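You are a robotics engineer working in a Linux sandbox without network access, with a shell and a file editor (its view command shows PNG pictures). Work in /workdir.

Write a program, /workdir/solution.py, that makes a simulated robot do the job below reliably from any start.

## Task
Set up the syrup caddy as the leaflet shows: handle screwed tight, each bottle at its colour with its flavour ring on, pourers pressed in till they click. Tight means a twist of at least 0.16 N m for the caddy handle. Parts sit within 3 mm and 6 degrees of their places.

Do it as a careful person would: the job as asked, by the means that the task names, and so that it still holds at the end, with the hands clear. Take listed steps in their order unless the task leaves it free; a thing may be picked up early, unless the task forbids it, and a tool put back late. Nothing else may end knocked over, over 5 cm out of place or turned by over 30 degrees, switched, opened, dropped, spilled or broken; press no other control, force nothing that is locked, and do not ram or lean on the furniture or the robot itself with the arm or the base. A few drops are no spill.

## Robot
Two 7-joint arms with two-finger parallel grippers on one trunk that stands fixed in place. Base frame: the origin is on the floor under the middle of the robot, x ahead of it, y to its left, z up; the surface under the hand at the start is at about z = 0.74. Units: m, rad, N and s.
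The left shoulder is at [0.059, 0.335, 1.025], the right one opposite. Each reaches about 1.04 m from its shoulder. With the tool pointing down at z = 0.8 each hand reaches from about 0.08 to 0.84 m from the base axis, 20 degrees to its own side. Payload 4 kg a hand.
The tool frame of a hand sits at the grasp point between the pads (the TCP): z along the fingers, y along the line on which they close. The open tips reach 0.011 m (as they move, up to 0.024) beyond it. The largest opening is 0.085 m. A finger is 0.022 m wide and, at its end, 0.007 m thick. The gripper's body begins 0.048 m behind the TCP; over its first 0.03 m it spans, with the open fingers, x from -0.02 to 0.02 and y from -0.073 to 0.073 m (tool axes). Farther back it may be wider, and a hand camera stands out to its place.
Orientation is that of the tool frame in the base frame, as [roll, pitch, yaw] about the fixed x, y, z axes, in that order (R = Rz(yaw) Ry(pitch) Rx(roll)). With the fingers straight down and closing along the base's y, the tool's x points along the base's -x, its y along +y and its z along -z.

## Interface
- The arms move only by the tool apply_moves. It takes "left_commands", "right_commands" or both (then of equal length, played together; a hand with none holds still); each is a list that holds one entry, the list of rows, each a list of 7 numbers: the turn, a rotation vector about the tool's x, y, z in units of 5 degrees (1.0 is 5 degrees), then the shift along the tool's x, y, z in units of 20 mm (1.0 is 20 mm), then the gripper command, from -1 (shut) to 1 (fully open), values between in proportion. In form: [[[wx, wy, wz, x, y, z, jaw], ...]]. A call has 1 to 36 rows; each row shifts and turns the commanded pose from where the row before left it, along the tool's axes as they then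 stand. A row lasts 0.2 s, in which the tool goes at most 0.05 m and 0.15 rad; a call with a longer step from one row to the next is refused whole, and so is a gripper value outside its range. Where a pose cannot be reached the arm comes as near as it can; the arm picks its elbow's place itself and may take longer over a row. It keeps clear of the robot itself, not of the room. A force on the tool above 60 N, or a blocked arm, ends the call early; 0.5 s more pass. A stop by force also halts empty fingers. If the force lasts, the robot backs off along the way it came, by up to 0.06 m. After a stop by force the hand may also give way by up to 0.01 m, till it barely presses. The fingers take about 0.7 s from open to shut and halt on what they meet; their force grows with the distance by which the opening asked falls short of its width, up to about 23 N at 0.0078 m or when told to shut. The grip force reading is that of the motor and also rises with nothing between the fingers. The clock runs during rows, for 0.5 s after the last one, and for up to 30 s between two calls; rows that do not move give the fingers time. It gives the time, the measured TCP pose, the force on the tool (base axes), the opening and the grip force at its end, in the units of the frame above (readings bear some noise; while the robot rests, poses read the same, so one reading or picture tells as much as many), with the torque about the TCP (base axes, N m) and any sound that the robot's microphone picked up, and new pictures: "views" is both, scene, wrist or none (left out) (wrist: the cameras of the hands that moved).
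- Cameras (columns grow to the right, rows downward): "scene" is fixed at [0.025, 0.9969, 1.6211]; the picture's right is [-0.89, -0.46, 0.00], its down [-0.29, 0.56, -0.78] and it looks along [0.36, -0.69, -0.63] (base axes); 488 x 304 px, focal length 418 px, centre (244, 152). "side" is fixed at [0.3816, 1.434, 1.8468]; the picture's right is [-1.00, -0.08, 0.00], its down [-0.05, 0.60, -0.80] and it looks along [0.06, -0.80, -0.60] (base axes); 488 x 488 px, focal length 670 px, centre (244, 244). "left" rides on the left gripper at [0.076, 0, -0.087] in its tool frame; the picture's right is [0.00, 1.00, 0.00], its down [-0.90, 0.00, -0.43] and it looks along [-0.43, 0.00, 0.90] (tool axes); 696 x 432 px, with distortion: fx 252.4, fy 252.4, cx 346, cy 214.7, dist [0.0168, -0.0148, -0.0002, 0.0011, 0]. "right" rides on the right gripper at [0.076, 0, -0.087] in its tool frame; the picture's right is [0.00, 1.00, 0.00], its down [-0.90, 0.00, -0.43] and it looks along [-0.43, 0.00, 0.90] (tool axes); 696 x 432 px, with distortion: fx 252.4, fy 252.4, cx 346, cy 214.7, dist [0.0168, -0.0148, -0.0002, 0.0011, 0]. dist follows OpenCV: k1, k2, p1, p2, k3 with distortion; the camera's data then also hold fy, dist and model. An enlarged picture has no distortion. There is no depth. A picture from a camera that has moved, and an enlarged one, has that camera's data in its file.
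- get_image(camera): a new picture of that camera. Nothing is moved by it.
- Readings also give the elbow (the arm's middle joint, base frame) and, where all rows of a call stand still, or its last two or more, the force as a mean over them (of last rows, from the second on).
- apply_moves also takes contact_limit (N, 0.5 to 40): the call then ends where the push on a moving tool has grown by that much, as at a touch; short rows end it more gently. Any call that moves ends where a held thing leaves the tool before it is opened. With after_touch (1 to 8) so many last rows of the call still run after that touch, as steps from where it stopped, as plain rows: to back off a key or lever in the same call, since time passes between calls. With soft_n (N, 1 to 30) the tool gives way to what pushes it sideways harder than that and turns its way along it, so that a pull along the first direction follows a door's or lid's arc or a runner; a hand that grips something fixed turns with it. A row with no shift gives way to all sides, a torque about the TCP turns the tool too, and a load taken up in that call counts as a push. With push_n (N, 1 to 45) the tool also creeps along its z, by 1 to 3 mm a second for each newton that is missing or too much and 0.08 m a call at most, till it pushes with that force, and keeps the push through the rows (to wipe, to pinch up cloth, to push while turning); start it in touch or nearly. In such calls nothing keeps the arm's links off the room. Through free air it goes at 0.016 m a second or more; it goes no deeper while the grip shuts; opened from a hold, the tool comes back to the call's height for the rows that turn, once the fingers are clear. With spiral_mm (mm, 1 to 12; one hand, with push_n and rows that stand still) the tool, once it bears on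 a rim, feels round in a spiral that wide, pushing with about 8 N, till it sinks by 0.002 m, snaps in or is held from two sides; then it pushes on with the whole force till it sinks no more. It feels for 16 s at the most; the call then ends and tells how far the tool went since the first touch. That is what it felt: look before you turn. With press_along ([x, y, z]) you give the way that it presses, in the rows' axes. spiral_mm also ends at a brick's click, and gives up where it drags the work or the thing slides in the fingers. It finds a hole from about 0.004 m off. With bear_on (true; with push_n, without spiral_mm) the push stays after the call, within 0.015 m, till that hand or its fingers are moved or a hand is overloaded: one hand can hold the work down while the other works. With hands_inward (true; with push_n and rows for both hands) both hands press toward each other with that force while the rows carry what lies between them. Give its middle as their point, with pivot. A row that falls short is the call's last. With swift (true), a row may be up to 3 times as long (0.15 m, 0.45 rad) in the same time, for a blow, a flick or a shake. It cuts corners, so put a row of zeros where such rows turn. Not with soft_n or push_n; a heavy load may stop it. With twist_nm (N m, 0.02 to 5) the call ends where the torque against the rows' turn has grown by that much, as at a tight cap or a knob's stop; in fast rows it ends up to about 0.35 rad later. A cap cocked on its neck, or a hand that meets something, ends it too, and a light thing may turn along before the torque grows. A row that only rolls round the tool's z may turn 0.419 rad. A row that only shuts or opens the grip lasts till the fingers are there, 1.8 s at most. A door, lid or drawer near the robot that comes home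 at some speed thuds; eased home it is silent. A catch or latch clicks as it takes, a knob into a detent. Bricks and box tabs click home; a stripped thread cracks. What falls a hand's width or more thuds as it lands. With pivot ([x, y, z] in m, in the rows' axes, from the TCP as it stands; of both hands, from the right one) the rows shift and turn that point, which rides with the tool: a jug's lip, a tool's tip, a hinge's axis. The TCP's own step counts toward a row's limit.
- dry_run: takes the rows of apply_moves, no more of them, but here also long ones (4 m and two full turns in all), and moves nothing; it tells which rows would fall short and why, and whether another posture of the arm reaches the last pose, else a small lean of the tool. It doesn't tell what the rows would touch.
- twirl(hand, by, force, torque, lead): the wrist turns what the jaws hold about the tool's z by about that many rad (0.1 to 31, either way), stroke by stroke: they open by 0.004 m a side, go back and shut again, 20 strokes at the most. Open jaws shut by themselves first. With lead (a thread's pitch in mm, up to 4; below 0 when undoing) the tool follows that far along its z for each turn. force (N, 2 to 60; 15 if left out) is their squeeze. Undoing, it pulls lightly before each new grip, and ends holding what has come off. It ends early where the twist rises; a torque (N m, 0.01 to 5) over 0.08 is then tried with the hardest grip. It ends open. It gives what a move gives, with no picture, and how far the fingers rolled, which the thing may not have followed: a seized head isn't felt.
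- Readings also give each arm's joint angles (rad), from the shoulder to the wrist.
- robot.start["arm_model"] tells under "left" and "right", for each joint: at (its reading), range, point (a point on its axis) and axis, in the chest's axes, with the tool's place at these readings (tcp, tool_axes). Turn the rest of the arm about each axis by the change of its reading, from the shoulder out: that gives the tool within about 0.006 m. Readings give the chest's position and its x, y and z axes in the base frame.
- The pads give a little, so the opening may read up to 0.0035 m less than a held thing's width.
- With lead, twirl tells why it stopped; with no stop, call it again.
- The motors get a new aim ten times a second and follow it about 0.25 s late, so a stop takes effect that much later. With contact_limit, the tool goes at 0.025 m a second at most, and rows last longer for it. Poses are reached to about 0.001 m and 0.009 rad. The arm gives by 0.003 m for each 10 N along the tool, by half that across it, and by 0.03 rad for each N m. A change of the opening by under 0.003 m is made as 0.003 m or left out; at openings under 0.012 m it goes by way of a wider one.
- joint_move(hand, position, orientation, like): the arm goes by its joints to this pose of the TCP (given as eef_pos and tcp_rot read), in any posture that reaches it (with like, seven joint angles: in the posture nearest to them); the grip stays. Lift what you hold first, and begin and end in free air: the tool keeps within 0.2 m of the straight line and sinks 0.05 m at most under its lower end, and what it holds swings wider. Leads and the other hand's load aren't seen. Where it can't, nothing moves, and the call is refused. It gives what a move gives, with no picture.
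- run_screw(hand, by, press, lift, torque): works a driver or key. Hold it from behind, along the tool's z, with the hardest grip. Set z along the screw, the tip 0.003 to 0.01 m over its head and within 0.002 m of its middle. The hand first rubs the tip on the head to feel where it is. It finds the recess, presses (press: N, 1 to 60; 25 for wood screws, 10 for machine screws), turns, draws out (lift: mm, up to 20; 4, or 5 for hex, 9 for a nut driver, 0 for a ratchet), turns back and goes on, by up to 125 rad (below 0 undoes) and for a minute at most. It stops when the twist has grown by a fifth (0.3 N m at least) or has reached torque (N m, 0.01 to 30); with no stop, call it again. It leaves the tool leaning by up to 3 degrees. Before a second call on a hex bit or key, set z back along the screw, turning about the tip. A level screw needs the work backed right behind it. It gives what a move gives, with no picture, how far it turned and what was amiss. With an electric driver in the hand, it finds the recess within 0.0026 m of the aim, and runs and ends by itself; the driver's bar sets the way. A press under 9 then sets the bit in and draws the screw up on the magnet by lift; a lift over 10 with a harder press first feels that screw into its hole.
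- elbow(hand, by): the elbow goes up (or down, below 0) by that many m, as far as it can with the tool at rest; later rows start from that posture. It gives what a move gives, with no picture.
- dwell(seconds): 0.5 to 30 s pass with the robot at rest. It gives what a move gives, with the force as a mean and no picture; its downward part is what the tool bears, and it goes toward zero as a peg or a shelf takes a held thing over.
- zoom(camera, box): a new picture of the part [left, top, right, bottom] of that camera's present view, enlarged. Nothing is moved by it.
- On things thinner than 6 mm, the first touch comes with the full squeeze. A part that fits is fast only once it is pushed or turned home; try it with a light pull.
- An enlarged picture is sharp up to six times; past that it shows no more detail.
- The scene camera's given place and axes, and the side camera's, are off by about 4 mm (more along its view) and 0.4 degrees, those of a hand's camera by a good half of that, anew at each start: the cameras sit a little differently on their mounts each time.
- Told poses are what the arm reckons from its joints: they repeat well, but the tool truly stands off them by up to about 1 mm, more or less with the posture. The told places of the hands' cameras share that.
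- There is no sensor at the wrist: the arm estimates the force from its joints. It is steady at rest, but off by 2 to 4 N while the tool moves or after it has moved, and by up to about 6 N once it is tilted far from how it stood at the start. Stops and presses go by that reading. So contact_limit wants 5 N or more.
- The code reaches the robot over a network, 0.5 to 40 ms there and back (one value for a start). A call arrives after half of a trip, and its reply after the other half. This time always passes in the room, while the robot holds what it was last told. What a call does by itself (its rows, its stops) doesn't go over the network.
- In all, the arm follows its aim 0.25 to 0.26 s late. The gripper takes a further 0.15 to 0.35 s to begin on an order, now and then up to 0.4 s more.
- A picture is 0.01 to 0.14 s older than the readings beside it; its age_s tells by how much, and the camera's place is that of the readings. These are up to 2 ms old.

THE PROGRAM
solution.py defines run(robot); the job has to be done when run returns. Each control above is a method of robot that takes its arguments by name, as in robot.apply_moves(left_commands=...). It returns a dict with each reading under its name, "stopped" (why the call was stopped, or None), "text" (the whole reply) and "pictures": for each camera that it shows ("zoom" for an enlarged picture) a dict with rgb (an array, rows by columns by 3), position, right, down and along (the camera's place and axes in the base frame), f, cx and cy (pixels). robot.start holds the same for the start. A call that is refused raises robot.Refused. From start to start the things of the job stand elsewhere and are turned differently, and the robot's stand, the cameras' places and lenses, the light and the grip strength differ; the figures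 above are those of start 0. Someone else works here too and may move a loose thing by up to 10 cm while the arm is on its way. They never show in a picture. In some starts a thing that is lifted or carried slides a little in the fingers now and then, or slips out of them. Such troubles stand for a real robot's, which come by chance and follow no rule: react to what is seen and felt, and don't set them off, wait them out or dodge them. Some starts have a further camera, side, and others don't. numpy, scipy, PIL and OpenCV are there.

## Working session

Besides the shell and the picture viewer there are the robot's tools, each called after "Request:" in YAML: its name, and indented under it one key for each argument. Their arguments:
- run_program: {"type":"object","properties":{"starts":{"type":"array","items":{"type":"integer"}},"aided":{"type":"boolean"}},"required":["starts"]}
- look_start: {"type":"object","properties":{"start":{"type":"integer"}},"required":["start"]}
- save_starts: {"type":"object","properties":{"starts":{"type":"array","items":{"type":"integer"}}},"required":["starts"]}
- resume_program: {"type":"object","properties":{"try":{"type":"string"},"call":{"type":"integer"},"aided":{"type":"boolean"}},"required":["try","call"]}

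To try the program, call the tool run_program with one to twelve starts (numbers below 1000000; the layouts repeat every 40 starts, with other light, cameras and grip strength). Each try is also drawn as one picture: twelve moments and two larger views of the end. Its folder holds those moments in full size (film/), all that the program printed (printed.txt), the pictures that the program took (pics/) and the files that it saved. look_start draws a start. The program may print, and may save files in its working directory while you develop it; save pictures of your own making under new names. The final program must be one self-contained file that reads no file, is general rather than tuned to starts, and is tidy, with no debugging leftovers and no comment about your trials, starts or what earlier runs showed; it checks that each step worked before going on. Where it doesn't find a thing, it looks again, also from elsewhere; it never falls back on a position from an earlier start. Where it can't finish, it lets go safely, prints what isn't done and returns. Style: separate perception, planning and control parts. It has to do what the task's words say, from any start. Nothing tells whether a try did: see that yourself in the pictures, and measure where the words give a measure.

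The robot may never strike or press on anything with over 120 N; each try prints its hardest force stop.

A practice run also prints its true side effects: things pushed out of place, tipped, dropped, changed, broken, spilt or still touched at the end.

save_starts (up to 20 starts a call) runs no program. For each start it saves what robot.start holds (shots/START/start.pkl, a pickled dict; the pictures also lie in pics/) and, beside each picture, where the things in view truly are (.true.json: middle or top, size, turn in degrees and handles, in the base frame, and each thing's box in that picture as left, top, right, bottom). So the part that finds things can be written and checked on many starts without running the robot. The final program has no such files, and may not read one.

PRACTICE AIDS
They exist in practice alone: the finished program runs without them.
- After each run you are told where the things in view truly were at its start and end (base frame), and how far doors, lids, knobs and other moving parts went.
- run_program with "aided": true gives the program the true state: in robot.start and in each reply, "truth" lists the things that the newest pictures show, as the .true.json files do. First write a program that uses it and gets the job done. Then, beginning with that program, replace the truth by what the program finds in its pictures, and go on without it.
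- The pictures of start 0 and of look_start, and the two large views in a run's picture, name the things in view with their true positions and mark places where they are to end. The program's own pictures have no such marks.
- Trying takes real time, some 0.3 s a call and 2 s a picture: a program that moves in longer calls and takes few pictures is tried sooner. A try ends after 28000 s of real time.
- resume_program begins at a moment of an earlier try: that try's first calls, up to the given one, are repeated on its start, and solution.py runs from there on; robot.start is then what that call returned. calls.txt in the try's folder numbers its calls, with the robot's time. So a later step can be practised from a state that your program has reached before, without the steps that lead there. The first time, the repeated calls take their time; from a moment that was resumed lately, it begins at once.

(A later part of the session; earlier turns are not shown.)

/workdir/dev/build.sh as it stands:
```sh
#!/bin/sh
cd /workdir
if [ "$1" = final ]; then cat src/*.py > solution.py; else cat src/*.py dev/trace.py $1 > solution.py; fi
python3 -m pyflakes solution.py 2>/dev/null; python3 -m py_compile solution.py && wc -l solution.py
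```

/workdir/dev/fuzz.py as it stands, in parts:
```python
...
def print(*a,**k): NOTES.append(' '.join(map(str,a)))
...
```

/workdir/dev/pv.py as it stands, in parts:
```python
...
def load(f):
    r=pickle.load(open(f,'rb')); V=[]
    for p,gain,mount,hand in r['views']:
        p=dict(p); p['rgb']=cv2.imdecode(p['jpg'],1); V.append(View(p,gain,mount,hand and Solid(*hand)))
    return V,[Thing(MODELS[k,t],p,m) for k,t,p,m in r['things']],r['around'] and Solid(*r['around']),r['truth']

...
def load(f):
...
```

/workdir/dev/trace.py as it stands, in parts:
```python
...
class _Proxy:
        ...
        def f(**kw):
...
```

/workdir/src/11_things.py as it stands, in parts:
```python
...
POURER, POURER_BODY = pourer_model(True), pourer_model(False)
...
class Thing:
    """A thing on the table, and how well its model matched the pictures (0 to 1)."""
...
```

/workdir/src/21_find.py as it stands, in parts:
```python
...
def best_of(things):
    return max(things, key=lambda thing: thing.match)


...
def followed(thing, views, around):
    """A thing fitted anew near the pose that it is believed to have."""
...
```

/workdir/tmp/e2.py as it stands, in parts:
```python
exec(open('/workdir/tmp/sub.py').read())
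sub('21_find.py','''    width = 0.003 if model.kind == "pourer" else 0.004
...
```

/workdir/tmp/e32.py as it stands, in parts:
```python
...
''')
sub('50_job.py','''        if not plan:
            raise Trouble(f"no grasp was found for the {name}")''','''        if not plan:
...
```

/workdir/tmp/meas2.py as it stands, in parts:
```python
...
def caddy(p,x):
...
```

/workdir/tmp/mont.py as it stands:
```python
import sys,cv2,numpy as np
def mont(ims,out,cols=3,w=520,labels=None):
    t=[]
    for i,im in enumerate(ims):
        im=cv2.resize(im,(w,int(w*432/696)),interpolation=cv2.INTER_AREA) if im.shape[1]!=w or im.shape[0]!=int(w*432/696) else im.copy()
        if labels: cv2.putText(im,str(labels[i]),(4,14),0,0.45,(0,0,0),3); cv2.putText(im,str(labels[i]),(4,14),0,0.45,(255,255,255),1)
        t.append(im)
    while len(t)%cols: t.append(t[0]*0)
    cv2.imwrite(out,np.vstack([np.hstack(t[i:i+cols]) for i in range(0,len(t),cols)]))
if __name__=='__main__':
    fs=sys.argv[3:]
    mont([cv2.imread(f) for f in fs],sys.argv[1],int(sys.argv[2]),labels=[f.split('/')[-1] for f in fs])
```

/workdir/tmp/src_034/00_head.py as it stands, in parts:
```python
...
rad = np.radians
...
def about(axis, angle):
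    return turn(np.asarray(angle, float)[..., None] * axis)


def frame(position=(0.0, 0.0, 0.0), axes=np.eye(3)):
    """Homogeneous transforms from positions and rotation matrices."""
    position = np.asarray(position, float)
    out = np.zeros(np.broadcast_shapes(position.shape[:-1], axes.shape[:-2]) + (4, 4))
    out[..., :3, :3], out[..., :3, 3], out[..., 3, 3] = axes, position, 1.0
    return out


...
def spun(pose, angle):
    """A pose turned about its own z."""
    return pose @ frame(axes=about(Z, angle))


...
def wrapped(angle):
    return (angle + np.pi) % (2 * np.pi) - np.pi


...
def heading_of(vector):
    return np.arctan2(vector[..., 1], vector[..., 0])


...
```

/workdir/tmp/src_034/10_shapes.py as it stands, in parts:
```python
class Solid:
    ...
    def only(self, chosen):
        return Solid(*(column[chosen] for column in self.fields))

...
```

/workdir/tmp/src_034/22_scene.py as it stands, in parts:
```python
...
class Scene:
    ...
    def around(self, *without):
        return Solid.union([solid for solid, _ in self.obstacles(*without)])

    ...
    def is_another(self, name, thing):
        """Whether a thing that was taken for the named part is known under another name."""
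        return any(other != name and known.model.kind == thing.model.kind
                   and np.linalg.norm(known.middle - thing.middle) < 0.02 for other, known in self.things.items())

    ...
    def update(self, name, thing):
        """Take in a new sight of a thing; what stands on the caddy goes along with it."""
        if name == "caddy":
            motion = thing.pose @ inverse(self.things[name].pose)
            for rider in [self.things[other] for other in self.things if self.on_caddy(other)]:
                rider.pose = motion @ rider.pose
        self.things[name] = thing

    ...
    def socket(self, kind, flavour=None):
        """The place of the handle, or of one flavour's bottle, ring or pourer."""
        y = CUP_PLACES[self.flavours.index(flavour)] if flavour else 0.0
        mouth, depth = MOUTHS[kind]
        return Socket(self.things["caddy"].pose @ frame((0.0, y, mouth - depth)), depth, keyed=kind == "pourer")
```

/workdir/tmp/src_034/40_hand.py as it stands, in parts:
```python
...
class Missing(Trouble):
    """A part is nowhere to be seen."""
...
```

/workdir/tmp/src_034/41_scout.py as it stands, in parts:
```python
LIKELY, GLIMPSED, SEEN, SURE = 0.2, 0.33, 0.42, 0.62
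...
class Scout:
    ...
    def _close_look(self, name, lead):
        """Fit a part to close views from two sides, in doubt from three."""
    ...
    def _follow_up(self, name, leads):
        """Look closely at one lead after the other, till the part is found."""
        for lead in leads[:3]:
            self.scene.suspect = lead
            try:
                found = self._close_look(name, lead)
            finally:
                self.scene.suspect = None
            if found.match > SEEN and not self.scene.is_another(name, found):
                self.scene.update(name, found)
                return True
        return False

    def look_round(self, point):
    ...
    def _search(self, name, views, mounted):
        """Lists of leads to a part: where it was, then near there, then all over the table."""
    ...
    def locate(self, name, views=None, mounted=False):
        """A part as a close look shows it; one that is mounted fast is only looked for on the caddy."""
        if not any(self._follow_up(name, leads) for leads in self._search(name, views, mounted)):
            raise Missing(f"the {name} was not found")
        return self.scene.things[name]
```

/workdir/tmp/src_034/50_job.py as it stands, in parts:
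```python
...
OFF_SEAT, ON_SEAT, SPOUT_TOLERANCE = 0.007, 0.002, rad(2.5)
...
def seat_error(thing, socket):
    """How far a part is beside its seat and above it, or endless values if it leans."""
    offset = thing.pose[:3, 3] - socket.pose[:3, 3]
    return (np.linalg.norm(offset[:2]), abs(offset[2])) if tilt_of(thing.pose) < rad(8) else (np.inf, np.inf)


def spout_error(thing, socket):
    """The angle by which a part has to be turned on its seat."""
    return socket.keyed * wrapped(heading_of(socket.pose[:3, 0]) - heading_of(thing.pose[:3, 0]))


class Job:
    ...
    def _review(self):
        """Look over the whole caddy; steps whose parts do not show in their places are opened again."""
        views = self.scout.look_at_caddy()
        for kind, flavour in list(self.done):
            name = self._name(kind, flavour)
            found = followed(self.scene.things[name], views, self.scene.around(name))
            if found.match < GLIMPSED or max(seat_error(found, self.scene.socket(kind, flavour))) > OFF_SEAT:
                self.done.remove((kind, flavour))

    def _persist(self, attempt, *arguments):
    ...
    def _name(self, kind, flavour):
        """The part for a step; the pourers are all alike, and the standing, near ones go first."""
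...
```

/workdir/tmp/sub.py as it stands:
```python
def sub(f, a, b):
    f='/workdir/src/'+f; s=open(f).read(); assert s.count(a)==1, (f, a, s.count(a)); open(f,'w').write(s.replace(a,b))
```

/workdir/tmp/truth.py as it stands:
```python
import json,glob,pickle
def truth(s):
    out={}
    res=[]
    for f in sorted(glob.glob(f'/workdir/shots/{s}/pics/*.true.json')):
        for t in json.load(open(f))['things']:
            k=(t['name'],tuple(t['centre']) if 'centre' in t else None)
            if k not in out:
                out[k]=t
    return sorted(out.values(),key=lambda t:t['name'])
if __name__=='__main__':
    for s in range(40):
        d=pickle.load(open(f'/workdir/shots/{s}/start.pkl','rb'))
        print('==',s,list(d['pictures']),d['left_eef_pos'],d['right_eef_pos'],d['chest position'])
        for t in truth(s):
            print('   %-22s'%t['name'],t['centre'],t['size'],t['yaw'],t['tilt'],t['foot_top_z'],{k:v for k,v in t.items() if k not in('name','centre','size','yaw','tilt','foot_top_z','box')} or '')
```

```bash
cd /workdir; export OMP_NUM_THREADS=1 OPENBLAS_NUM_THREADS=1
cat > tmp/t77.py <<'EOF'
exec(open('/workdir/dev/pv.py').read())
import re,collections
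res=collections.defaultdict(list)
for run in sorted(glob.glob('/workdir/runs/03[34]_start*')):
    fs=sorted(glob.glob(run+'/fits/*_followed.pkl'),key=lambda f:int(f.split('/')[-1].split('_')[0]))
    V,T,A,tr=load(fs[-1])
    if len(V)<2: continue
    # use every seated pourer of the last review
    ps=[t for t in tr if t['name']=='pourer' and t['centre'][2]>0.88]
    for t in ps:
        pose=frame(np.array(t['centre'])-0.036*Z,about(Z,rad(t['yaw']+90)))
        Ar=A.only((np.linalg.norm(A.centres[:,:2]-pose[:2,3],axis=1)>0.02)|(A.centres[:,2]<0.862)|(A.paints=='glass'))
        for d in (0,5,-8,15,-30):
            r=followed(Thing(POURER,spun(pose,rad(d))),V,Ar)
            res[d].append((np.degrees(wrapped(heading_of(r.pose[:3,0])-heading_of(pose[:3,0])))-d,r.match))
for d,v in res.items():
    v=np.array(v); print(d,len(v),'flagged %.2f'%np.mean((np.abs(v[:,0])>2.5)|(v[:,1]<GLIMPSED)),np.percentile(v[:,0],[5,25,50,75,95]).round(1),np.percentile(v[:,1],[5,50]).round(2))
EOF
python3 tmp/t77.py
```

```text
0 91 flagged 0.16 [-3.2 -1.9 -1.  -0.2  1.9] [0.67 0.86]
5 91 flagged 0.93 [-7.4 -6.1 -5.2 -4.6 -2.3] [0.65 0.87]
-8 91 flagged 0.96 [2.7 4.8 5.8 6.8 8.4] [0.68 0.86]
15 91 flagged 0.96 [-15.6 -14.1 -13.1 -11.   -2.6] [0.66 0.86]
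-30 91 flagged 0.59 [-7.1 -4.  -1.7  0.5  6.6] [0.63 0.8 ]
```

```bash
cd /workdir; export OMP_NUM_THREADS=1 OPENBLAS_NUM_THREADS=1
cat > tmp/e3.py <<'EOF'
exec(open('/workdir/tmp/sub.py').read())
sub('50_job.py','''            name = self._name(kind, flavour)
            found = followed(self.scene.things[name], views, self.scene.around(name))
            if found.match < GLIMPSED or max(seat_error(found, self.scene.socket(kind, flavour))) > OFF_SEAT:
                self.done.remove((kind, flavour))
''','''            name, socket = self._name(kind, flavour), self.scene.socket(kind, flavour)
            found = followed(self.scene.things[name], views, self.scene.around(name))
            if (found.match < GLIMPSED or max(seat_error(found, socket)) > OFF_SEAT
                    or abs(spout_error(found, socket)) > SPOUT_TOLERANCE):
                self.done.remove((kind, flavour))
''')
sub('41_scout.py','''        """Look closely at one lead after the other, till the part is found."""
        for lead in leads[:3]:
            self.scene.suspect = lead
            try:
                found = self._close_look(name, lead)
            finally:
                self.scene.suspect = None
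            if found.match > SEEN and not self.scene.is_another(name, found):
                self.scene.update(name, found)
                return True
        return False
''','''        """Look closely at one lead after the other, and give what may be the part."""
        for lead in leads[:3]:
            self.scene.suspect = lead
            try:
                found = self._close_look(name, lead)
            finally:
                self.scene.suspect = None
            if found.match > SEEN and not self.scene.is_another(name, found):
                yield found
''')
sub('41_scout.py','''        """A part as a close look shows it; one that is mounted fast is only looked for on the caddy."""
        if not any(self._follow_up(name, leads) for leads in self._search(name, views, mounted)):
            raise Missing(f"the {name} was not found")
        return self.scene.things[name]
''','''        """A part as a close look shows it; one that is mounted fast is only looked for on the caddy.

        A doubtful find at a new place counts only if the rest of the search shows nothing better.
        """
        believed, finds = self.scene.things.get(name), []
        for leads in self._search(name, views, mounted):
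            for found in self._follow_up(name, leads):
                finds.append(found)
                self.scene.update(name, best_of(finds))
                if found.match > SURE or believed and np.linalg.norm(found.middle - believed.middle) < 0.01:
                    return self.scene.things[name]
        if not finds:
            raise Missing(f"the {name} was not found")
        return self.scene.things[name]
''')
EOF
python3 tmp/e3.py; grep -h "_close_look" runs/03[34]_start*/log.txt | grep -E " m0\.(4[2-9]|5|6[01])" | cut -c1-170; cat dev/drops.py
```

```text
 524.0 #164   = _close_look grape bottle bottle/gra m0.50 [0.6842 0.215  0.7621] t91 h94 ERR[-3.8 33.   0.1] t90 y95 (1.3s)
 662.5 #240   = _close_look mint ring ring/min m0.56 [0.5447 0.1346 0.7826] t85 h-0 ERR[105.7 -31.4  35.6] t180 y10 (1.3s)
 857.5 #338   = _close_look lemon ring ring/lem m0.50 [0.5496 0.0576 0.7777] t85 h-0 ERR[78.6 41.6 30.7] t180 y3 (1.1s)
 882.7 #350   = _close_look lemon ring ring/lem m0.42 [0.5489 0.0617 0.7762] t86 h-0 ERR[77.9 45.7 29.2] t180 y3 
 927.4 #368   = _close_look lemon ring ring/lem m0.54 [0.5464 0.0563 0.782 ] t88 h-0 ERR[75.4 40.3 35. ] t180 y3 
 967.1 #388   = _close_look lemon ring ring/lem m0.52 [0.5472 0.064  0.7793] t89 h-0 ERR[76.2 48.  32.3] t180 y3 
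1010.6 #406   = _close_look lemon ring ring/lem m0.51 [0.5466 0.0625 0.7786] t89 h-0 ERR[75.6 46.5 31.6] t180 y3 
1192.0 #480   = _close_look pourer 4 pourer/bla m0.48 [ 0.7004 -0.0379  0.7761] t12 h-169 ERR[5.4 0.1 8.1] t50 y6 (2.0s)
1270.8 #565   = _close_look pourer 1 pourer/bla m0.49 [ 0.512  -0.0206  0.7795] t65 h17 ERR[ 2.  -0.6 -6.5] t56 y-4 (3.2s)
 693.9 #252   = _close_look lemon ring ring/lem m0.49 [ 0.5017 -0.0526  0.7789] t89 h180 ERR[466.7  49.4  18.9] t90 y268 (1.4s)
 749.5 #275   = _close_look lemon ring ring/lem m0.50 [ 0.498  -0.0436  0.7797] t91 h-0 ERR[463.   58.4  19.7] t90 y268 
 782.2 #289   = _close_look lemon ring ring/lem m0.50 [ 0.5019 -0.0338  0.7798] t90 h-0 ERR[466.9  68.2  19.8] t90 y268 
 835.7 #314   = _close_look lemon ring ring/lem m0.47 [ 0.4984 -0.0464  0.7789] t92 h-0 ERR[463.4  55.6  18.9] t90 y268 
 868.7 #325   = _close_look lemon ring ring/lem m0.43 [ 0.4958 -0.0474  0.7796] t95 h180 ERR[460.8  54.6  19.6] t90 y268 
1421.2 #609   = _close_look lemon ring ring/lem m0.47 [ 0.5015 -0.0367  0.7785] t88 h-0 ERR[466.5  65.3  18.5] t90 y268 
1485.2 #631   = _close_look lemon ring ring/lem m0.46 [ 0.4993 -0.0361  0.7814] t85 h180 ERR[464.3  65.9  21.4] t90 y268 
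1779.7 #739   = _close_look lemon ring ring/lem m0.45 [0.3554 0.602  0.7614] t99 h176 ERR[321.4 704.    1.4] t90 y268 
1949.3 #811   = _close_look lemon ring ring/lem m0.47 [ 0.4963 -0.0471  0.7813] t87 h-0 ERR[462.3  54.9  21.3] t90 y268 
2110.9 #871   = _close_look lemon ring ring/lem m0.51 [ 0.5019 -0.0432  0.7794] t88 h180 ERR[467.9  58.8  19.4] t90 y268 
2189.3 #902   = _close_look lemon ring ring/lem m0.46 [ 0.4965 -0.0433  0.7786] t87 h-0 ERR[462.5  58.7  18.6] t90 y268 
2489.2 #1019   = _close_look lemon ring ring/lem m0.48 [ 0.5021 -0.0366  0.7776] t88 h180 ERR[468.1  65.4  17.6] t90 y268 
2563.8 #1046   = _close_look lemon ring ring/lem m0.49 [ 0.499  -0.0452  0.7775] t95 h-0 ERR[465.   56.8  17.5] t90 y268 (1.3s)
2596.4 #1058   = _close_look lemon ring ring/lem m0.53 [ 0.4977 -0.0425  0.7807] t90 h-0 ERR[463.7  59.5  20.7] t90 y268 
2935.5 #1174   = _close_look lemon ring ring/lem m0.46 [ 0.5025 -0.0372  0.7778] t88 h180 ERR[468.5  64.8  17.8] t90 y268 
3018.4 #1203   = _close_look lemon ring ring/lem m0.46 [ 0.4994 -0.0447  0.7791] t86 h180 ERR[465.4  57.3  19.1] t90 y268 
3181.6 #1267   = _close_look lemon ring ring/lem m0.51 [ 0.5006 -0.0425  0.7759] t87 h-0 ERR[466.6  59.5  15.9] t90 y268 
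 248.7 #72    = _close_look handle handle/bro m0.58 [0.7588 0.2722 0.7541] t87 h13 ERR[ 1.8 -7.8 -4.9] t92 y196 (1.4s)
 340.7 #107   = _close_look handle handle/bro m0.57 [0.7889 0.3173 0.7552] t87 h32 ERR[-1.1  0.3 -3.8] t92 y222 (1.3s)
 529.7 #177   = _close_look handle handle/bro m0.42 [ 0.7984 -0.0077  0.7544] t85 h-107 ERR[75.4 33.3 -8.6] t96 y160 (1.2s)
2157.9 #917   = _close_look handle handle/bro m0.57 [0.7441 0.0136 0.7567] t88 h-45 ERR[ 1.1  3.6 -3.3] t93 y-43 (1.9s)
2555.1 #1051   = _close_look handle handle/bro m0.46 [0.6646 0.0052 0.7778] t85 h-165 ERR[-32.4  -8.8   2.8] t94 y16 (4.0s)
2840.8 #1156   = _close_look handle handle/bro m0.43 [0.6997 0.0138 0.7659] t88 h17 ERR[ 2.7 -0.2 -9.1] t94 y16 (2.1s)
MAX_T, MAX_TROUBLES = 3600, 40
_put = Handler.put; _dropped = set(); _rng = []
def _putdrop(self, hand, find_socket):
    if not _rng: _rng.append(np.random.default_rng(int(abs(self.scene.origin[1]) * 1e7)))
    r, load = _rng[0], hand.load
    if load.model.kind in ('ring', 'pourer') and find_socket().depth and load.name not in _dropped:
        _dropped.add(load.name)
        if r.random() < (0.85 if load.model.kind == 'pourer' else 0.4):
            visit = self.planner.placing(hand.side, load, find_socket(), hand.joints)
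            if visit:
                self.mover.go(hand, visit.outer, visit.joints)
                hand.slide(shifted(hand.pose, 0.05 * Z))
                hand.push(shifted(hand.pose, np.array([r.choice([-1, 1]) * r.uniform(0.035, 0.075), r.uniform(-0.06, 0.06), 0])), 0.02)
                log('DROP', load.name); hand.set_opening(hand.width + 0.015); hand.set_opening(0.0); self.check_hold(hand)
    return _put(self, hand, find_socket)
Handler.put = _putdrop
```

```bash
cd /workdir; awk 'length>120' src/*.py; dev/build.sh; cp -r src tmp/src_035
```

```text
2507 solution.py
```

Request:
run_program:
  starts: [200,201,202,203,204,205,206,207,208,209,210,211]

```text
start 200: the program ran to its end; ended at 1113 s after 488 calls; force stops 0; side effects: none; picture: runs/035_start200/film.png
truly, at the start (base frame, m): grape syrup bottle middle [0.651, 0.173, 0.762], turned 4.0 degrees; grape flavour ring middle [0.445, -0.107, 0.747], turned 112.0 degrees; mint syrup bottle middle [0.437, 0.458, 0.798], turned 122.0 degrees; mint flavour ring middle [0.545, -0.281, 0.755], turned 24.0 degrees; lemon syrup bottle middle [0.62, 0.437, 0.809], turned -84.0 degrees; lemon flavour ring middle [0.543, -0.072, 0.758], turned 86.0 degrees; cherry syrup bottle middle [0.488, 0.294, 0.809], turned 33.0 degrees; cherry flavour ring middle [0.515, -0.209, 0.758], turned 96.0 degrees; caddy handle middle [0.569, 0.366, 0.831], turned -84.0 degrees; pourer middle [0.684, -0.075, 0.776], turned -61.0 degrees; pourer middle [0.63, -0.141, 0.788], turned -90.0 degrees; pourer middle [0.63, -0.195, 0.788], turned -90.0 degrees; pourer middle [0.664, -0.253, 0.787], turned 171.0 degrees; pourer board middle [0.575, -0.168, 0.754], turned -90.0 degrees; syrup caddy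 middle [0.53, 0.1, 0.762], turned -90.0 degrees; bottle board middle [0.569, 0.366, 0.752], turned -84.0 degrees
truly, at the end (base frame, m): grape syrup bottle middle [0.536, 0.196, 0.818], turned 106.0 degrees; grape flavour ring middle [0.536, 0.196, 0.85], turned 174.0 degrees; mint syrup bottle middle [0.537, 0.14, 0.818], turned 175.0 degrees; mint flavour ring middle [0.537, 0.14, 0.85], turned 65.0 degrees; lemon syrup bottle middle [0.537, 0.061, 0.818], turned -138.0 degrees; lemon flavour ring middle [0.537, 0.061, 0.85], turned 116.0 degrees; cherry syrup bottle middle [0.536, 0.005, 0.818], turned -30.0 degrees; cherry flavour ring middle [0.536, 0.004, 0.85], turned 88.0 degrees; caddy handle middle [0.537, 0.101, 0.84], turned -89.0 degrees; pourer middle [0.536, 0.005, 0.895], turned -90.0 degrees; pourer middle [0.537, 0.061, 0.895], turned -90.0 degrees; pourer middle [0.537, 0.14, 0.895], turned -90.0 degrees; pourer middle [0.536, 0.196, 0.895], turned -90.0 degrees; bottle board middle [0.569, 0.366, 0.752], turned -84.0 degrees; pourer board middle [0.575, -0.168, 0.754], turned -90.0 degrees; syrup caddy middle [0.53, 0.101, 0.762], turned -90.0 degrees
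Setback: the grape ring is no longer where it was
The caddy is set up.

start 201: the program ran to its end; ended at 1281 s after 510 calls; force stops 0; side effects: none; picture: runs/035_start201/film.png
truly, at the start (base frame, m): grape syrup bottle middle [0.747, 0.33, 0.809], turned 9.0 degrees; grape flavour ring middle [0.517, -0.075, 0.747], turned 30.0 degrees; mint syrup bottle middle [0.599, 0.47, 0.809], turned -165.0 degrees; mint flavour ring middle [0.65, -0.268, 0.747], turned -105.0 degrees; lemon syrup bottle middle [0.736, 0.49, 0.809], turned -89.0 degrees; lemon flavour ring middle [0.666, -0.028, 0.758], turned -97.0 degrees; cherry syrup bottle middle [0.535, 0.379, 0.798], turned 116.0 degrees; cherry flavour ring middle [0.594, -0.107, 0.758], turned -173.0 degrees; caddy handle middle [0.679, 0.423, 0.831], turned -89.0 degrees; pourer middle [0.76, -0.024, 0.787], turned 66.0 degrees; pourer middle [0.736, -0.091, 0.788], turned -97.0 degrees; pourer middle [0.729, -0.145, 0.788], turned -97.0 degrees; pourer middle [0.765, -0.202, 0.787], turned 53.0 degrees; syrup caddy middle [0.63, 0.15, 0.762], turned -90.0 degrees; bottle board middle [0.679, 0.423, 0.752], turned -89.0 degrees; pourer board middle [0.678, -0.111, 0.754], turned -97.0 degrees
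truly, at the end (base frame, m): grape syrup bottle middle [0.638, 0.247, 0.818], turned 32.0 degrees; grape flavour ring middle [0.638, 0.246, 0.85], turned 96.0 degrees; mint syrup bottle middle [0.637, 0.191, 0.818], turned -73.0 degrees; mint flavour ring middle [0.637, 0.19, 0.85], turned -111.0 degrees; lemon syrup bottle middle [0.637, 0.11, 0.818], turned -150.0 degrees; lemon flavour ring middle [0.637, 0.111, 0.85], turned -73.0 degrees; cherry syrup bottle middle [0.636, 0.055, 0.818], turned -30.0 degrees; cherry flavour ring middle [0.636, 0.055, 0.85], turned 65.0 degrees; caddy handle middle [0.637, 0.15, 0.84], turned -126.0 degrees; pourer middle [0.638, 0.247, 0.895], turned -89.0 degrees; pourer middle [0.637, 0.11, 0.895], turned -91.0 degrees; pourer middle [0.637, 0.191, 0.895], turned -90.0 degrees; pourer middle [0.636, 0.055, 0.895], turned -91.0 degrees; bottle board middle [0.679, 0.423, 0.752], turned -89.0 degrees
Setback: the handle slipped out of the fingers
The caddy is set up.

start 202: the program ran to its end; ended at 1315 s after 575 calls; force stops 0; side effects: none; picture: runs/035_start202/film.png
truly, at the start (base frame, m): grape syrup bottle middle [0.632, 0.205, 0.762], turned 4.0 degrees; grape flavour ring middle [0.505, -0.141, 0.758], turned -88.0 degrees; mint syrup bottle middle [0.377, 0.518, 0.762], turned 52.0 degrees; mint flavour ring middle [0.533, -0.292, 0.753], turned -127.0 degrees; lemon syrup bottle middle [0.603, 0.446, 0.809], turned -84.0 degrees; lemon flavour ring middle [0.553, -0.085, 0.758], turned -88.0 degrees; cherry syrup bottle middle [0.385, 0.276, 0.762], turned 94.0 degrees; cherry flavour ring middle [0.507, -0.195, 0.758], turned -88.0 degrees; caddy handle middle [0.552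, 0.374, 0.831], turned -84.0 degrees; pourer middle [0.63, -0.083, 0.788], turned -88.0 degrees; pourer middle [0.757, -0.199, 0.755], turned 106.0 degrees; pourer middle [0.718, -0.229, 0.776], turned 144.0 degrees; pourer middle [0.684, -0.323, 0.776], turned 29.0 degrees; pourer board middle [0.578, -0.166, 0.754], turned -88.0 degrees; syrup caddy middle [0.53, 0.1, 0.762], turned -90.0 degrees; bottle board middle [0.552, 0.374, 0.752], turned -84.0 degrees
truly, at the end (base frame, m): grape syrup bottle middle [0.536, 0.197, 0.818], turned 164.0 degrees; grape flavour ring middle [0.536, 0.197, 0.85], turned 45.0 degrees; mint syrup bottle middle [0.536, 0.139, 0.818], turned -16.0 degrees; mint flavour ring middle [0.536, 0.14, 0.85], turned -98.0 degrees; lemon syrup bottle middle [0.536, 0.06, 0.818], turned -139.0 degrees; lemon flavour ring middle [0.535, 0.059, 0.85], turned -59.0 degrees; cherry syrup bottle middle [0.537, 0.004, 0.818], turned -159.0 degrees; cherry flavour ring middle [0.537, 0.004, 0.85], turned 44.0 degrees; caddy handle middle [0.537, 0.1, 0.84], turned -142.0 degrees; pourer middle [0.536, 0.139, 0.895], turned -91.0 degrees; pourer middle [0.537, 0.004, 0.895], turned -89.0 degrees; pourer middle [0.536, 0.197, 0.895], turned -90.0 degrees; pourer middle [0.536, 0.06, 0.895], turned -91.0 degrees; bottle board middle [0.552, 0.374, 0.752], turned -84.0 degrees; pourer board middle [0.578, -0.166, 0.754], turned -88.0 degrees; syrup caddy middle [0.53, 0.1, 0.762], turned -90.0 degrees
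The caddy is set up.

start 203: the program ran to its end; ended at 1081 s after 453 calls; force stops 0; side effects: none; picture: runs/035_start203/film.png
truly, at the start (base frame, m): grape syrup bottle middle [0.686, 0.248, 0.809], turned -91.0 degrees; grape flavour ring middle [0.534, -0.199, 0.758], turned -135.0 degrees; mint syrup bottle middle [0.543, 0.42, 0.809], turned -85.0 degrees; mint flavour ring middle [0.633, -0.382, 0.747], turned -74.0 degrees; lemon syrup bottle middle [0.688, 0.38, 0.809], turned -91.0 degrees; lemon flavour ring middle [0.584, -0.122, 0.758], turned 2.0 degrees; cherry syrup bottle middle [0.458, 0.233, 0.798], turned -174.0 degrees; cherry flavour ring middle [0.492, -0.272, 0.747], turned -49.0 degrees; caddy handle middle [0.629, 0.315, 0.831], turned -91.0 degrees; pourer middle [0.713, -0.05, 0.755], turned 179.0 degrees; pourer middle [0.713, -0.2, 0.787], turned 150.0 degrees; pourer middle [0.718, -0.3, 0.787], turned -48.0 degrees; pourer middle [0.72, -0.366, 0.776], turned -47.0 degrees; syrup caddy middle [0.58, 0.05, 0.762], turned -90.0 degrees; pourer board middle [0.625, -0.218, 0.754], turned -90.0 degrees; bottle board middle [0.629, 0.315, 0.752], turned -91.0 degrees
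truly, at the end (base frame, m): grape syrup bottle middle [0.588, 0.146, 0.818], turned -119.0 degrees; grape flavour ring middle [0.588, 0.146, 0.85], turned -74.0 degrees; mint syrup bottle middle [0.587, 0.091, 0.818], turned 15.0 degrees; mint flavour ring middle [0.587, 0.09, 0.85], turned -61.0 degrees; lemon syrup bottle middle [0.587, 0.011, 0.818], turned -140.0 degrees; lemon flavour ring middle [0.587, 0.01, 0.85], turned 49.0 degrees; cherry syrup bottle middle [0.587, -0.046, 0.818], turned -131.0 degrees; cherry flavour ring middle [0.587, -0.046, 0.85], turned 27.0 degrees; caddy handle middle [0.588, 0.05, 0.84], turned -90.0 degrees; pourer middle [0.587, -0.046, 0.895], turned -90.0 degrees; pourer middle [0.587, 0.091, 0.895], turned -90.0 degrees; pourer middle [0.587, 0.011, 0.895], turned -90.0 degrees; pourer middle [0.588, 0.146, 0.895], turned -90.0 degrees; bottle board middle [0.629, 0.315, 0.752], turned -91.0 degrees; pourer board middle [0.625, -0.218, 0.754], turned -90.0 degrees; cocktail napkin middle [0.405, 0.698, 0.755], its own corners [[0.382, 0.72, 0.744], [0.371, 0.82, 0.741], [0.394, 0.636, 0.773], [0.487, 0.652, 0.74]], 32% lying open
The caddy is set up.

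start 204: the program ran to its end; ended at 1161 s after 508 calls; force stops 0; side effects: none; picture: runs/035_start204/film.png
truly, at the start (base frame, m): grape syrup bottle middle [0.711, 0.224, 0.809], turned 137.0 degrees; grape flavour ring middle [0.468, -0.202, 0.747], turned -66.0 degrees; mint syrup bottle middle [0.469, 0.501, 0.762], turned 37.0 degrees; mint flavour ring middle [0.571, -0.394, 0.747], turned 41.0 degrees; lemon syrup bottle middle [0.683, 0.384, 0.809], turned -90.0 degrees; lemon flavour ring middle [0.577, -0.126, 0.758], turned -137.0 degrees; cherry syrup bottle middle [0.488, 0.226, 0.798], turned -153.0 degrees; cherry flavour ring middle [0.551, -0.226, 0.758], turned 140.0 degrees; caddy handle middle [0.625, 0.318, 0.831], turned -90.0 degrees; pourer middle [0.7, -0.152, 0.788], turned -95.0 degrees; pourer middle [0.696, -0.205, 0.788], turned -95.0 degrees; pourer middle [0.691, -0.259, 0.788], turned -95.0 degrees; pourer middle [0.812, -0.338, 0.755], turned 88.0 degrees; syrup caddy middle [0.58, 0.05, 0.762], turned -90.0 degrees; pourer board middle [0.638, -0.227, 0.754], turned -95.0 degrees; bottle board middle [0.625, 0.318, 0.752], turned -90.0 degrees
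truly, at the end (base frame, m): grape syrup bottle middle [0.587, 0.146, 0.818], turned 127.0 degrees; grape flavour ring middle [0.587, 0.146, 0.85], turned -76.0 degrees; mint syrup bottle middle [0.587, 0.091, 0.818], turned -64.0 degrees; mint flavour ring middle [0.587, 0.091, 0.85], turned 27.0 degrees; lemon syrup bottle middle [0.586, 0.011, 0.818], turned -98.0 degrees; lemon flavour ring middle [0.586, 0.011, 0.85], turned -165.0 degrees; cherry syrup bottle middle [0.587, -0.046, 0.818], turned -100.0 degrees; cherry flavour ring middle [0.587, -0.046, 0.85], turned -162.0 degrees; caddy handle middle [0.587, 0.051, 0.84], turned -100.0 degrees; pourer middle [0.587, 0.146, 0.895], turned -88.0 degrees; pourer middle [0.586, 0.011, 0.895], turned -91.0 degrees; pourer middle [0.587, 0.091, 0.895], turned -91.0 degrees; pourer middle [0.587, -0.046, 0.895], turned -89.0 degrees; bottle board middle [0.625, 0.318, 0.752], turned -90.0 degrees; pourer board middle [0.639, -0.228, 0.754], turned -95.0 degrees; cocktail napkin middle [0.405, 0.698, 0.755], its own corners [[0.382, 0.72, 0.744], [0.371, 0.82, 0.741], [0.394, 0.636, 0.773], [0.487, 0.652, 0.74]], 32% lying open
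Setback: the arm did not arrive: stopped (left hand): the held thing left the tool; the commanded pose is now the measured one
The caddy is set up.

start 205: the program ran to its end; ended at 1118 s after 461 calls; force stops 0; side effects: none; picture: runs/035_start205/film.png
truly, at the start (base frame, m): grape syrup bottle middle [0.724, 0.304, 0.809], turned 149.0 degrees; grape flavour ring middle [0.557, -0.137, 0.758], turned -88.0 degrees; mint syrup bottle middle [0.487, 0.47, 0.798], turned 114.0 degrees; mint flavour ring middle [0.632, -0.21, 0.758], turned 110.0 degrees; lemon syrup bottle middle [0.689, 0.456, 0.809], turned -89.0 degrees; lemon flavour ring middle [0.605, -0.082, 0.758], turned -88.0 degrees; cherry syrup bottle middle [0.455, 0.322, 0.762], turned -90.0 degrees; cherry flavour ring middle [0.491, -0.168, 0.747], turned -125.0 degrees; caddy handle middle [0.633, 0.388, 0.831], turned -89.0 degrees; pourer middle [0.716, -0.065, 0.787], turned 41.0 degrees; pourer middle [0.737, -0.118, 0.776], turned -33.0 degrees; pourer middle [0.685, -0.187, 0.788], turned -88.0 degrees; pourer middle [0.669, -0.332, 0.776], turned -145.0 degrees; syrup caddy middle [0.58, 0.1, 0.762], turned -90.0 degrees; pourer board middle [0.629, -0.162, 0.754], turned -88.0 degrees; bottle board middle [0.633, 0.388, 0.752], turned -89.0 degrees
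truly, at the end (base frame, m): grape syrup bottle middle [0.586, 0.196, 0.818], turned 109.0 degrees; grape flavour ring middle [0.586, 0.196, 0.85], turned -35.0 degrees; mint syrup bottle middle [0.586, 0.14, 0.818], turned 137.0 degrees; mint flavour ring middle [0.586, 0.14, 0.85], turned 81.0 degrees; lemon syrup bottle middle [0.586, 0.06, 0.818], turned -86.0 degrees; lemon flavour ring middle [0.586, 0.06, 0.85], turned -80.0 degrees; cherry syrup bottle middle [0.586, 0.004, 0.818], turned -165.0 degrees; cherry flavour ring middle [0.586, 0.004, 0.85], turned -97.0 degrees; caddy handle middle [0.587, 0.1, 0.84], turned -140.0 degrees; pourer middle [0.586, 0.196, 0.895], turned -92.0 degrees; pourer middle [0.586, 0.004, 0.895], turned -90.0 degrees; pourer middle [0.586, 0.06, 0.895], turned -91.0 degrees; pourer middle [0.586, 0.14, 0.895], turned -89.0 degrees; bottle board middle [0.633, 0.388, 0.752], turned -89.0 degrees
The caddy is set up.

start 206: the program ran to its end; ended at 1066 s after 452 calls; force stops 0; side effects: none; picture: runs/035_start206/film.png
truly, at the start (base frame, m): grape syrup bottle middle [0.667, 0.227, 0.809], turned -84.0 degrees; grape flavour ring middle [0.476, -0.291, 0.747], turned 115.0 degrees; mint syrup bottle middle [0.51, 0.296, 0.809], turned -56.0 degrees; mint flavour ring middle [0.603, -0.412, 0.758], turned -90.0 degrees; lemon syrup bottle middle [0.663, 0.317, 0.809], turned -89.0 degrees; lemon flavour ring middle [0.604, -0.25, 0.758], turned -90.0 degrees; cherry syrup bottle middle [0.521, 0.187, 0.809], turned -175.0 degrees; cherry flavour ring middle [0.584, -0.324, 0.758], turned -102.0 degrees; caddy handle middle [0.607, 0.25, 0.831], turned -89.0 degrees; pourer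 middle [0.681, -0.251, 0.788], turned -90.0 degrees; pourer middle [0.681, -0.305, 0.788], turned -90.0 degrees; pourer middle [0.705, -0.351, 0.787], turned 8.0 degrees; pourer middle [0.621, -0.474, 0.776], turned -22.0 degrees; pourer board middle [0.626, -0.332, 0.754], turned -90.0 degrees; syrup caddy middle [0.58, -0.05, 0.762], turned -90.0 degrees; bottle board middle [0.607, 0.25, 0.752], turned -89.0 degrees
truly, at the end (base frame, m): grape syrup bottle middle [0.586, 0.047, 0.818], turned -116.0 degrees; grape flavour ring middle [0.586, 0.047, 0.85], turned 87.0 degrees; mint syrup bottle middle [0.586, -0.01, 0.818], turned -64.0 degrees; mint flavour ring middle [0.586, -0.01, 0.85], turned -49.0 degrees; lemon syrup bottle middle [0.586, -0.089, 0.818], turned -128.0 degrees; lemon flavour ring middle [0.586, -0.089, 0.85], turned -60.0 degrees; cherry syrup bottle middle [0.586, -0.146, 0.818], turned -168.0 degrees; cherry flavour ring middle [0.586, -0.146, 0.85], turned -82.0 degrees; caddy handle middle [0.586, -0.049, 0.84], turned -132.0 degrees; pourer middle [0.586, 0.047, 0.895], turned -89.0 degrees; pourer middle [0.586, -0.089, 0.895], turned -89.0 degrees; pourer middle [0.586, -0.146, 0.895], turned -89.0 degrees; pourer middle [0.586, -0.01, 0.895], turned -88.0 degrees; cocktail napkin middle [0.405, 0.598, 0.755], its own corners [[0.382, 0.62, 0.744], [0.371, 0.72, 0.741], [0.394, 0.536, 0.773], [0.487, 0.552, 0.74]], 32% lying open; pourer board middle [0.626, -0.332, 0.754], turned -91.0 degrees; bottle board middle [0.607, 0.25, 0.752], turned -89.0 degrees
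The caddy is set up.

start 207: the program ran to its end; ended at 1225 s after 502 calls; force stops 0; side effects: none; picture: runs/035_start207/film.png
truly, at the start (base frame, m): grape syrup bottle middle [0.662, 0.351, 0.809], turned -71.0 degrees; grape flavour ring middle [0.485, -0.142, 0.758], turned 81.0 degrees; mint syrup bottle middle [0.401, 0.416, 0.762], turned 90.0 degrees; mint flavour ring middle [0.52, -0.303, 0.758], turned -128.0 degrees; lemon syrup bottle middle [0.633, 0.44, 0.809], turned -89.0 degrees; lemon flavour ring middle [0.546, -0.122, 0.758], turned -92.0 degrees; cherry syrup bottle middle [0.432, 0.309, 0.798], turned -83.0 degrees; cherry flavour ring middle [0.492, -0.229, 0.758], turned -92.0 degrees; caddy handle middle [0.576, 0.372, 0.831], turned -89.0 degrees; pourer middle [0.606, -0.102, 0.787], turned -171.0 degrees; pourer middle [0.715, -0.154, 0.776], turned -48.0 degrees; pourer middle [0.619, -0.233, 0.788], turned -92.0 degrees; pourer middle [0.67, -0.295, 0.776], turned 104.0 degrees; pourer board middle [0.565, -0.204, 0.754], turned -92.0 degrees; syrup caddy middle [0.53, 0.1, 0.762], turned -90.0 degrees; bottle board middle [0.576, 0.372, 0.752], turned -89.0 degrees
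truly, at the end (base frame, m): grape syrup bottle middle [0.538, 0.197, 0.818], turned -102.0 degrees; grape flavour ring middle [0.538, 0.197, 0.85], turned 139.0 degrees; mint syrup bottle middle [0.537, 0.14, 0.818], turned 112.0 degrees; mint flavour ring middle [0.537, 0.14, 0.85], turned -158.0 degrees; lemon syrup bottle middle [0.537, 0.06, 0.818], turned -140.0 degrees; lemon flavour ring middle [0.536, 0.06, 0.85], turned -73.0 degrees; cherry syrup bottle middle [0.537, 0.004, 0.818], turned -78.0 degrees; cherry flavour ring middle [0.537, 0.005, 0.85], turned -81.0 degrees; caddy handle middle [0.537, 0.101, 0.84], turned -145.0 degrees; pourer middle [0.537, 0.14, 0.895], turned -91.0 degrees; pourer middle [0.537, 0.004, 0.895], turned -90.0 degrees; pourer middle [0.537, 0.06, 0.895], turned -91.0 degrees; pourer middle [0.538, 0.197, 0.895], turned -90.0 degrees; bottle board middle [0.576, 0.372, 0.752], turned -89.0 degrees; pourer board middle [0.564, -0.204, 0.754], turned -92.0 degrees; syrup caddy middle [0.53, 0.101, 0.762], turned -90.0 degrees
Setback: the arm did not arrive: stopped (right hand): the held thing left the tool; the commanded pose is now the measured one
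The caddy is set up.

start 208: the program ran to its end; ended at 1176 s after 465 calls; force stops 0; side effects: none; picture: runs/035_start208/film.png
truly, at the start (base frame, m): grape syrup bottle middle [0.731, 0.216, 0.798], turned 36.0 degrees; grape flavour ring middle [0.576, -0.206, 0.755], turned -94.0 degrees; mint syrup bottle middle [0.581, 0.365, 0.809], turned -19.0 degrees; mint flavour ring middle [0.692, -0.29, 0.758], turned -172.0 degrees; lemon syrup bottle middle [0.705, 0.412, 0.809], turned -89.0 degrees; lemon flavour ring middle [0.682, -0.166, 0.758], turned 92.0 degrees; cherry syrup bottle middle [0.524, 0.195, 0.798], turned -13.0 degrees; cherry flavour ring middle [0.585, -0.275, 0.756], turned 110.0 degrees; caddy handle middle [0.648, 0.345, 0.831], turned -89.0 degrees; pourer middle [0.817, -0.129, 0.761], turned -143.0 degrees; pourer middle [0.738, -0.193, 0.788], turned -84.0 degrees; pourer middle [0.812, -0.239, 0.776], turned -37.0 degrees; pourer middle [0.787, -0.329, 0.776], turned -149.0 degrees; syrup caddy middle [0.63, 0.05, 0.762], turned -90.0 degrees; pourer board middle [0.686, -0.226, 0.754], turned -84.0 degrees; bottle board middle [0.648, 0.345, 0.752], turned -89.0 degrees
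truly, at the end (base frame, m): grape syrup bottle middle [0.636, 0.145, 0.818], turned 6.0 degrees; grape flavour ring middle [0.636, 0.145, 0.85], turned -13.0 degrees; mint syrup bottle middle [0.634, 0.09, 0.818], turned 75.0 degrees; mint flavour ring middle [0.634, 0.09, 0.85], turned 158.0 degrees; lemon syrup bottle middle [0.63, 0.009, 0.818], turned -113.0 degrees; lemon flavour ring middle [0.63, 0.009, 0.85], turned 62.0 degrees; cherry syrup bottle middle [0.628, -0.046, 0.818], turned -90.0 degrees; cherry flavour ring middle [0.628, -0.046, 0.85], turned -178.0 degrees; caddy handle middle [0.632, 0.05, 0.84], turned -124.0 degrees; pourer middle [0.628, -0.046, 0.895], turned -92.0 degrees; pourer middle [0.634, 0.09, 0.895], turned -93.0 degrees; pourer middle [0.636, 0.145, 0.895], turned -94.0 degrees; pourer middle [0.63, 0.009, 0.895], turned -91.0 degrees; bottle board middle [0.648, 0.345, 0.752], turned -89.0 degrees; cocktail napkin middle [0.455, 0.698, 0.755], its own corners [[0.432, 0.72, 0.744], [0.421, 0.82, 0.741], [0.444, 0.636, 0.773], [0.537, 0.652, 0.74]], 32% lying open
The caddy is set up.

start 209: the program ran to its end; ended at 1259 s after 547 calls; force stops 0; side effects: none; picture: runs/035_start209/film.png
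truly, at the start (base frame, m): grape syrup bottle middle [0.725, 0.246, 0.775], turned 54.0 degrees; grape flavour ring middle [0.532, -0.196, 0.758], turned -89.0 degrees; mint syrup bottle middle [0.574, 0.5, 0.762], turned -11.0 degrees; mint flavour ring middle [0.598, -0.383, 0.747], turned 1.0 degrees; lemon syrup bottle middle [0.629, 0.372, 0.809], turned -101.0 degrees; lemon flavour ring middle [0.58, -0.141, 0.758], turned -89.0 degrees; cherry syrup bottle middle [0.468, 0.245, 0.809], turned 130.0 degrees; cherry flavour ring middle [0.533, -0.25, 0.758], turned -89.0 degrees; caddy handle middle [0.56, 0.318, 0.831], turned -101.0 degrees; pourer middle [0.672, -0.097, 0.776], turned 171.0 degrees; pourer middle [0.659, -0.194, 0.788], turned -89.0 degrees; pourer middle [0.662, -0.272, 0.787], turned -142.0 degrees; pourer middle [0.717, -0.311, 0.776], turned 170.0 degrees; bottle board middle [0.56, 0.318, 0.752], turned -101.0 degrees; syrup caddy middle [0.53, 0.05, 0.762], turned -90.0 degrees; pourer board middle [0.604, -0.222, 0.754], turned -89.0 degrees
truly, at the end (base frame, m): grape syrup bottle middle [0.537, 0.146, 0.818], turned 122.0 degrees; grape flavour ring middle [0.537, 0.146, 0.85], turned -126.0 degrees; mint syrup bottle middle [0.537, 0.091, 0.818], turned 13.0 degrees; mint flavour ring middle [0.537, 0.091, 0.85], turned 47.0 degrees; lemon syrup bottle middle [0.537, 0.01, 0.818], turned -96.0 degrees; lemon flavour ring middle [0.537, 0.01, 0.85], turned -52.0 degrees; cherry syrup bottle middle [0.536, -0.045, 0.818], turned 143.0 degrees; cherry flavour ring middle [0.537, -0.045, 0.85], turned -49.0 degrees; caddy handle middle [0.537, 0.051, 0.84], turned -101.0 degrees; pourer middle [0.537, 0.146, 0.895],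 turned -89.0 degrees; pourer middle [0.537, 0.091, 0.895], turned -90.0 degrees; pourer middle [0.537, 0.01, 0.895], turned -90.0 degrees; pourer middle [0.536, -0.045, 0.895], turned -91.0 degrees; bottle board middle [0.56, 0.318, 0.752], turned -101.0 degrees; pourer board middle [0.604, -0.222, 0.754], turned -89.0 degrees; cocktail napkin middle [0.355, 0.698, 0.755], its own corners [[0.332, 0.72, 0.744], [0.321, 0.82, 0.741], [0.344, 0.636, 0.773], [0.437, 0.652, 0.74]], 32% lying open
Setback: the grape ring is no longer where it was
Setback: the grape ring is no longer where it was
The caddy is set up.

start 210: the program ran to its end; ended at 1243 s after 529 calls; force stops 0; side effects: none; picture: runs/035_start210/film.png
truly, at the start (base frame, m): grape syrup bottle middle [0.633, 0.169, 0.809], turned 1.0 degrees; grape flavour ring middle [0.523, -0.243, 0.758], turned 147.0 degrees; mint syrup bottle middle [0.524, 0.41, 0.798], turned -50.0 degrees; mint flavour ring middle [0.59, -0.418, 0.747], turned -161.0 degrees; lemon syrup bottle middle [0.615, 0.319, 0.809], turned -91.0 degrees; lemon flavour ring middle [0.589, -0.187, 0.758], turned 3.0 degrees; cherry syrup bottle middle [0.462, 0.184, 0.809], turned -16.0 degrees; cherry flavour ring middle [0.462, -0.312, 0.755], turned -152.0 degrees; caddy handle middle [0.556, 0.255, 0.831], turned -91.0 degrees; pourer middle [0.737, -0.238, 0.75], turned -63.0 degrees; pourer middle [0.626, -0.236, 0.788], turned -91.0 degrees; pourer middle [0.699, -0.325, 0.776], turned 13.0 degrees; pourer middle [0.664, -0.384, 0.776], turned 110.0 degrees; pourer board middle [0.571, -0.263, 0.754], turned -91.0 degrees; bottle board middle [0.556, 0.255, 0.752], turned -91.0 degrees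; syrup caddy middle [0.53, 0.0, 0.762], turned -90.0 degrees
truly, at the end (base frame, m): grape syrup bottle middle [0.539, 0.096, 0.818], turned -24.0 degrees; grape flavour ring middle [0.539, 0.096, 0.85], turned 134.0 degrees; mint syrup bottle middle [0.538, 0.04, 0.818], turned -100.0 degrees; mint flavour ring middle [0.538, 0.04, 0.85], turned 73.0 degrees; lemon syrup bottle middle [0.537, -0.04, 0.818], turned -99.0 degrees; lemon flavour ring middle [0.537, -0.04, 0.85], turned -60.0 degrees; cherry syrup bottle middle [0.537, -0.097, 0.818], turned -34.0 degrees; cherry flavour ring middle [0.537, -0.096, 0.85], turned 158.0 degrees; caddy handle middle [0.538, 0.0, 0.84], turned -94.0 degrees; pourer middle [0.537, -0.097, 0.895], turned -93.0 degrees; pourer middle [0.538, 0.04, 0.895], turned -91.0 degrees; pourer middle [0.539, 0.096, 0.895], turned -92.0 degrees; pourer middle [0.537, -0.04, 0.895], turned -91.0 degrees; bottle board middle [0.556, 0.255, 0.752], turned -91.0 degrees; pourer board middle [0.571, -0.263, 0.754], turned -91.0 degrees; cocktail napkin middle [0.355, 0.648, 0.755], its own corners [[0.332, 0.67, 0.744], [0.321, 0.77, 0.741], [0.344, 0.586, 0.773], [0.437, 0.602, 0.74]], 32% lying open
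The caddy is set up.

start 211: the program ran to its end; ended at 1314 s after 560 calls; force stops 0; side effects: none; picture: runs/035_start211/film.png
truly, at the start (base frame, m): grape syrup bottle middle [0.691, 0.033, 0.762], turned -175.0 degrees; grape flavour ring middle [0.553, -0.291, 0.758], turned -90.0 degrees; mint syrup bottle middle [0.607, 0.387, 0.762], turned 180.0 degrees; mint flavour ring middle [0.598, -0.462, 0.747], turned -147.0 degrees; lemon syrup bottle middle [0.685, 0.274, 0.809], turned -89.0 degrees; lemon flavour ring middle [0.573, -0.227, 0.758], turned -30.0 degrees; cherry syrup bottle middle [0.453, 0.153, 0.798], turned -46.0 degrees; cherry flavour ring middle [0.532, -0.382, 0.758], turned 121.0 degrees; caddy handle middle [0.628, 0.207, 0.831], turned -89.0 degrees; pourer middle [0.723, -0.232, 0.787], turned 79.0 degrees; pourer middle [0.788, -0.252, 0.754], turned -59.0 degrees; pourer middle [0.751, -0.31, 0.75], turned -100.0 degrees; pourer middle [0.739, -0.403, 0.776], turned 78.0 degrees; pourer board middle [0.625, -0.318, 0.754], turned -90.0 degrees; bottle board middle [0.628, 0.207, 0.752], turned -89.0 degrees; syrup caddy middle [0.58, -0.05, 0.762], turned -90.0 degrees
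truly, at the end (base frame, m): grape syrup bottle middle [0.588, 0.046, 0.818], turned -84.0 degrees; grape flavour ring middle [0.588, 0.046, 0.85], turned -94.0 degrees; mint syrup bottle middle [0.587, -0.01, 0.818], turned 175.0 degrees; mint flavour ring middle [0.587, -0.01, 0.85], turned -104.0 degrees; lemon syrup bottle middle [0.587, -0.09, 0.818], turned -130.0 degrees; lemon flavour ring middle [0.587, -0.09, 0.85], turned 14.0 degrees; cherry syrup bottle middle [0.587, -0.146, 0.818], turned -133.0 degrees; cherry flavour ring middle [0.587, -0.146, 0.85], turned 105.0 degrees; caddy handle middle [0.588, -0.05, 0.84], turned -128.0 degrees; pourer middle [0.587, -0.01, 0.895], turned -91.0 degrees; pourer middle [0.587, -0.146, 0.895], turned -90.0 degrees; pourer middle [0.588, 0.046, 0.895], turned -89.0 degrees; pourer middle [0.587, -0.09, 0.895], turned -91.0 degrees; cocktail napkin middle [0.405, 0.598, 0.755], its own corners [[0.382, 0.62, 0.744], [0.371, 0.72, 0.741], [0.394, 0.536, 0.773], [0.487, 0.552, 0.74]], 32% lying open; pourer board middle [0.625, -0.318, 0.754], turned -90.0 degrees; checked tea towel middle [0.567, 0.6, 0.759], its own corners [[0.654, 0.566, 0.75], [0.58, 0.641, 0.741], [0.474, 0.682, 0.741], [0.584, 0.534, 0.782]], 20% lying open
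The caddy is set up.
```

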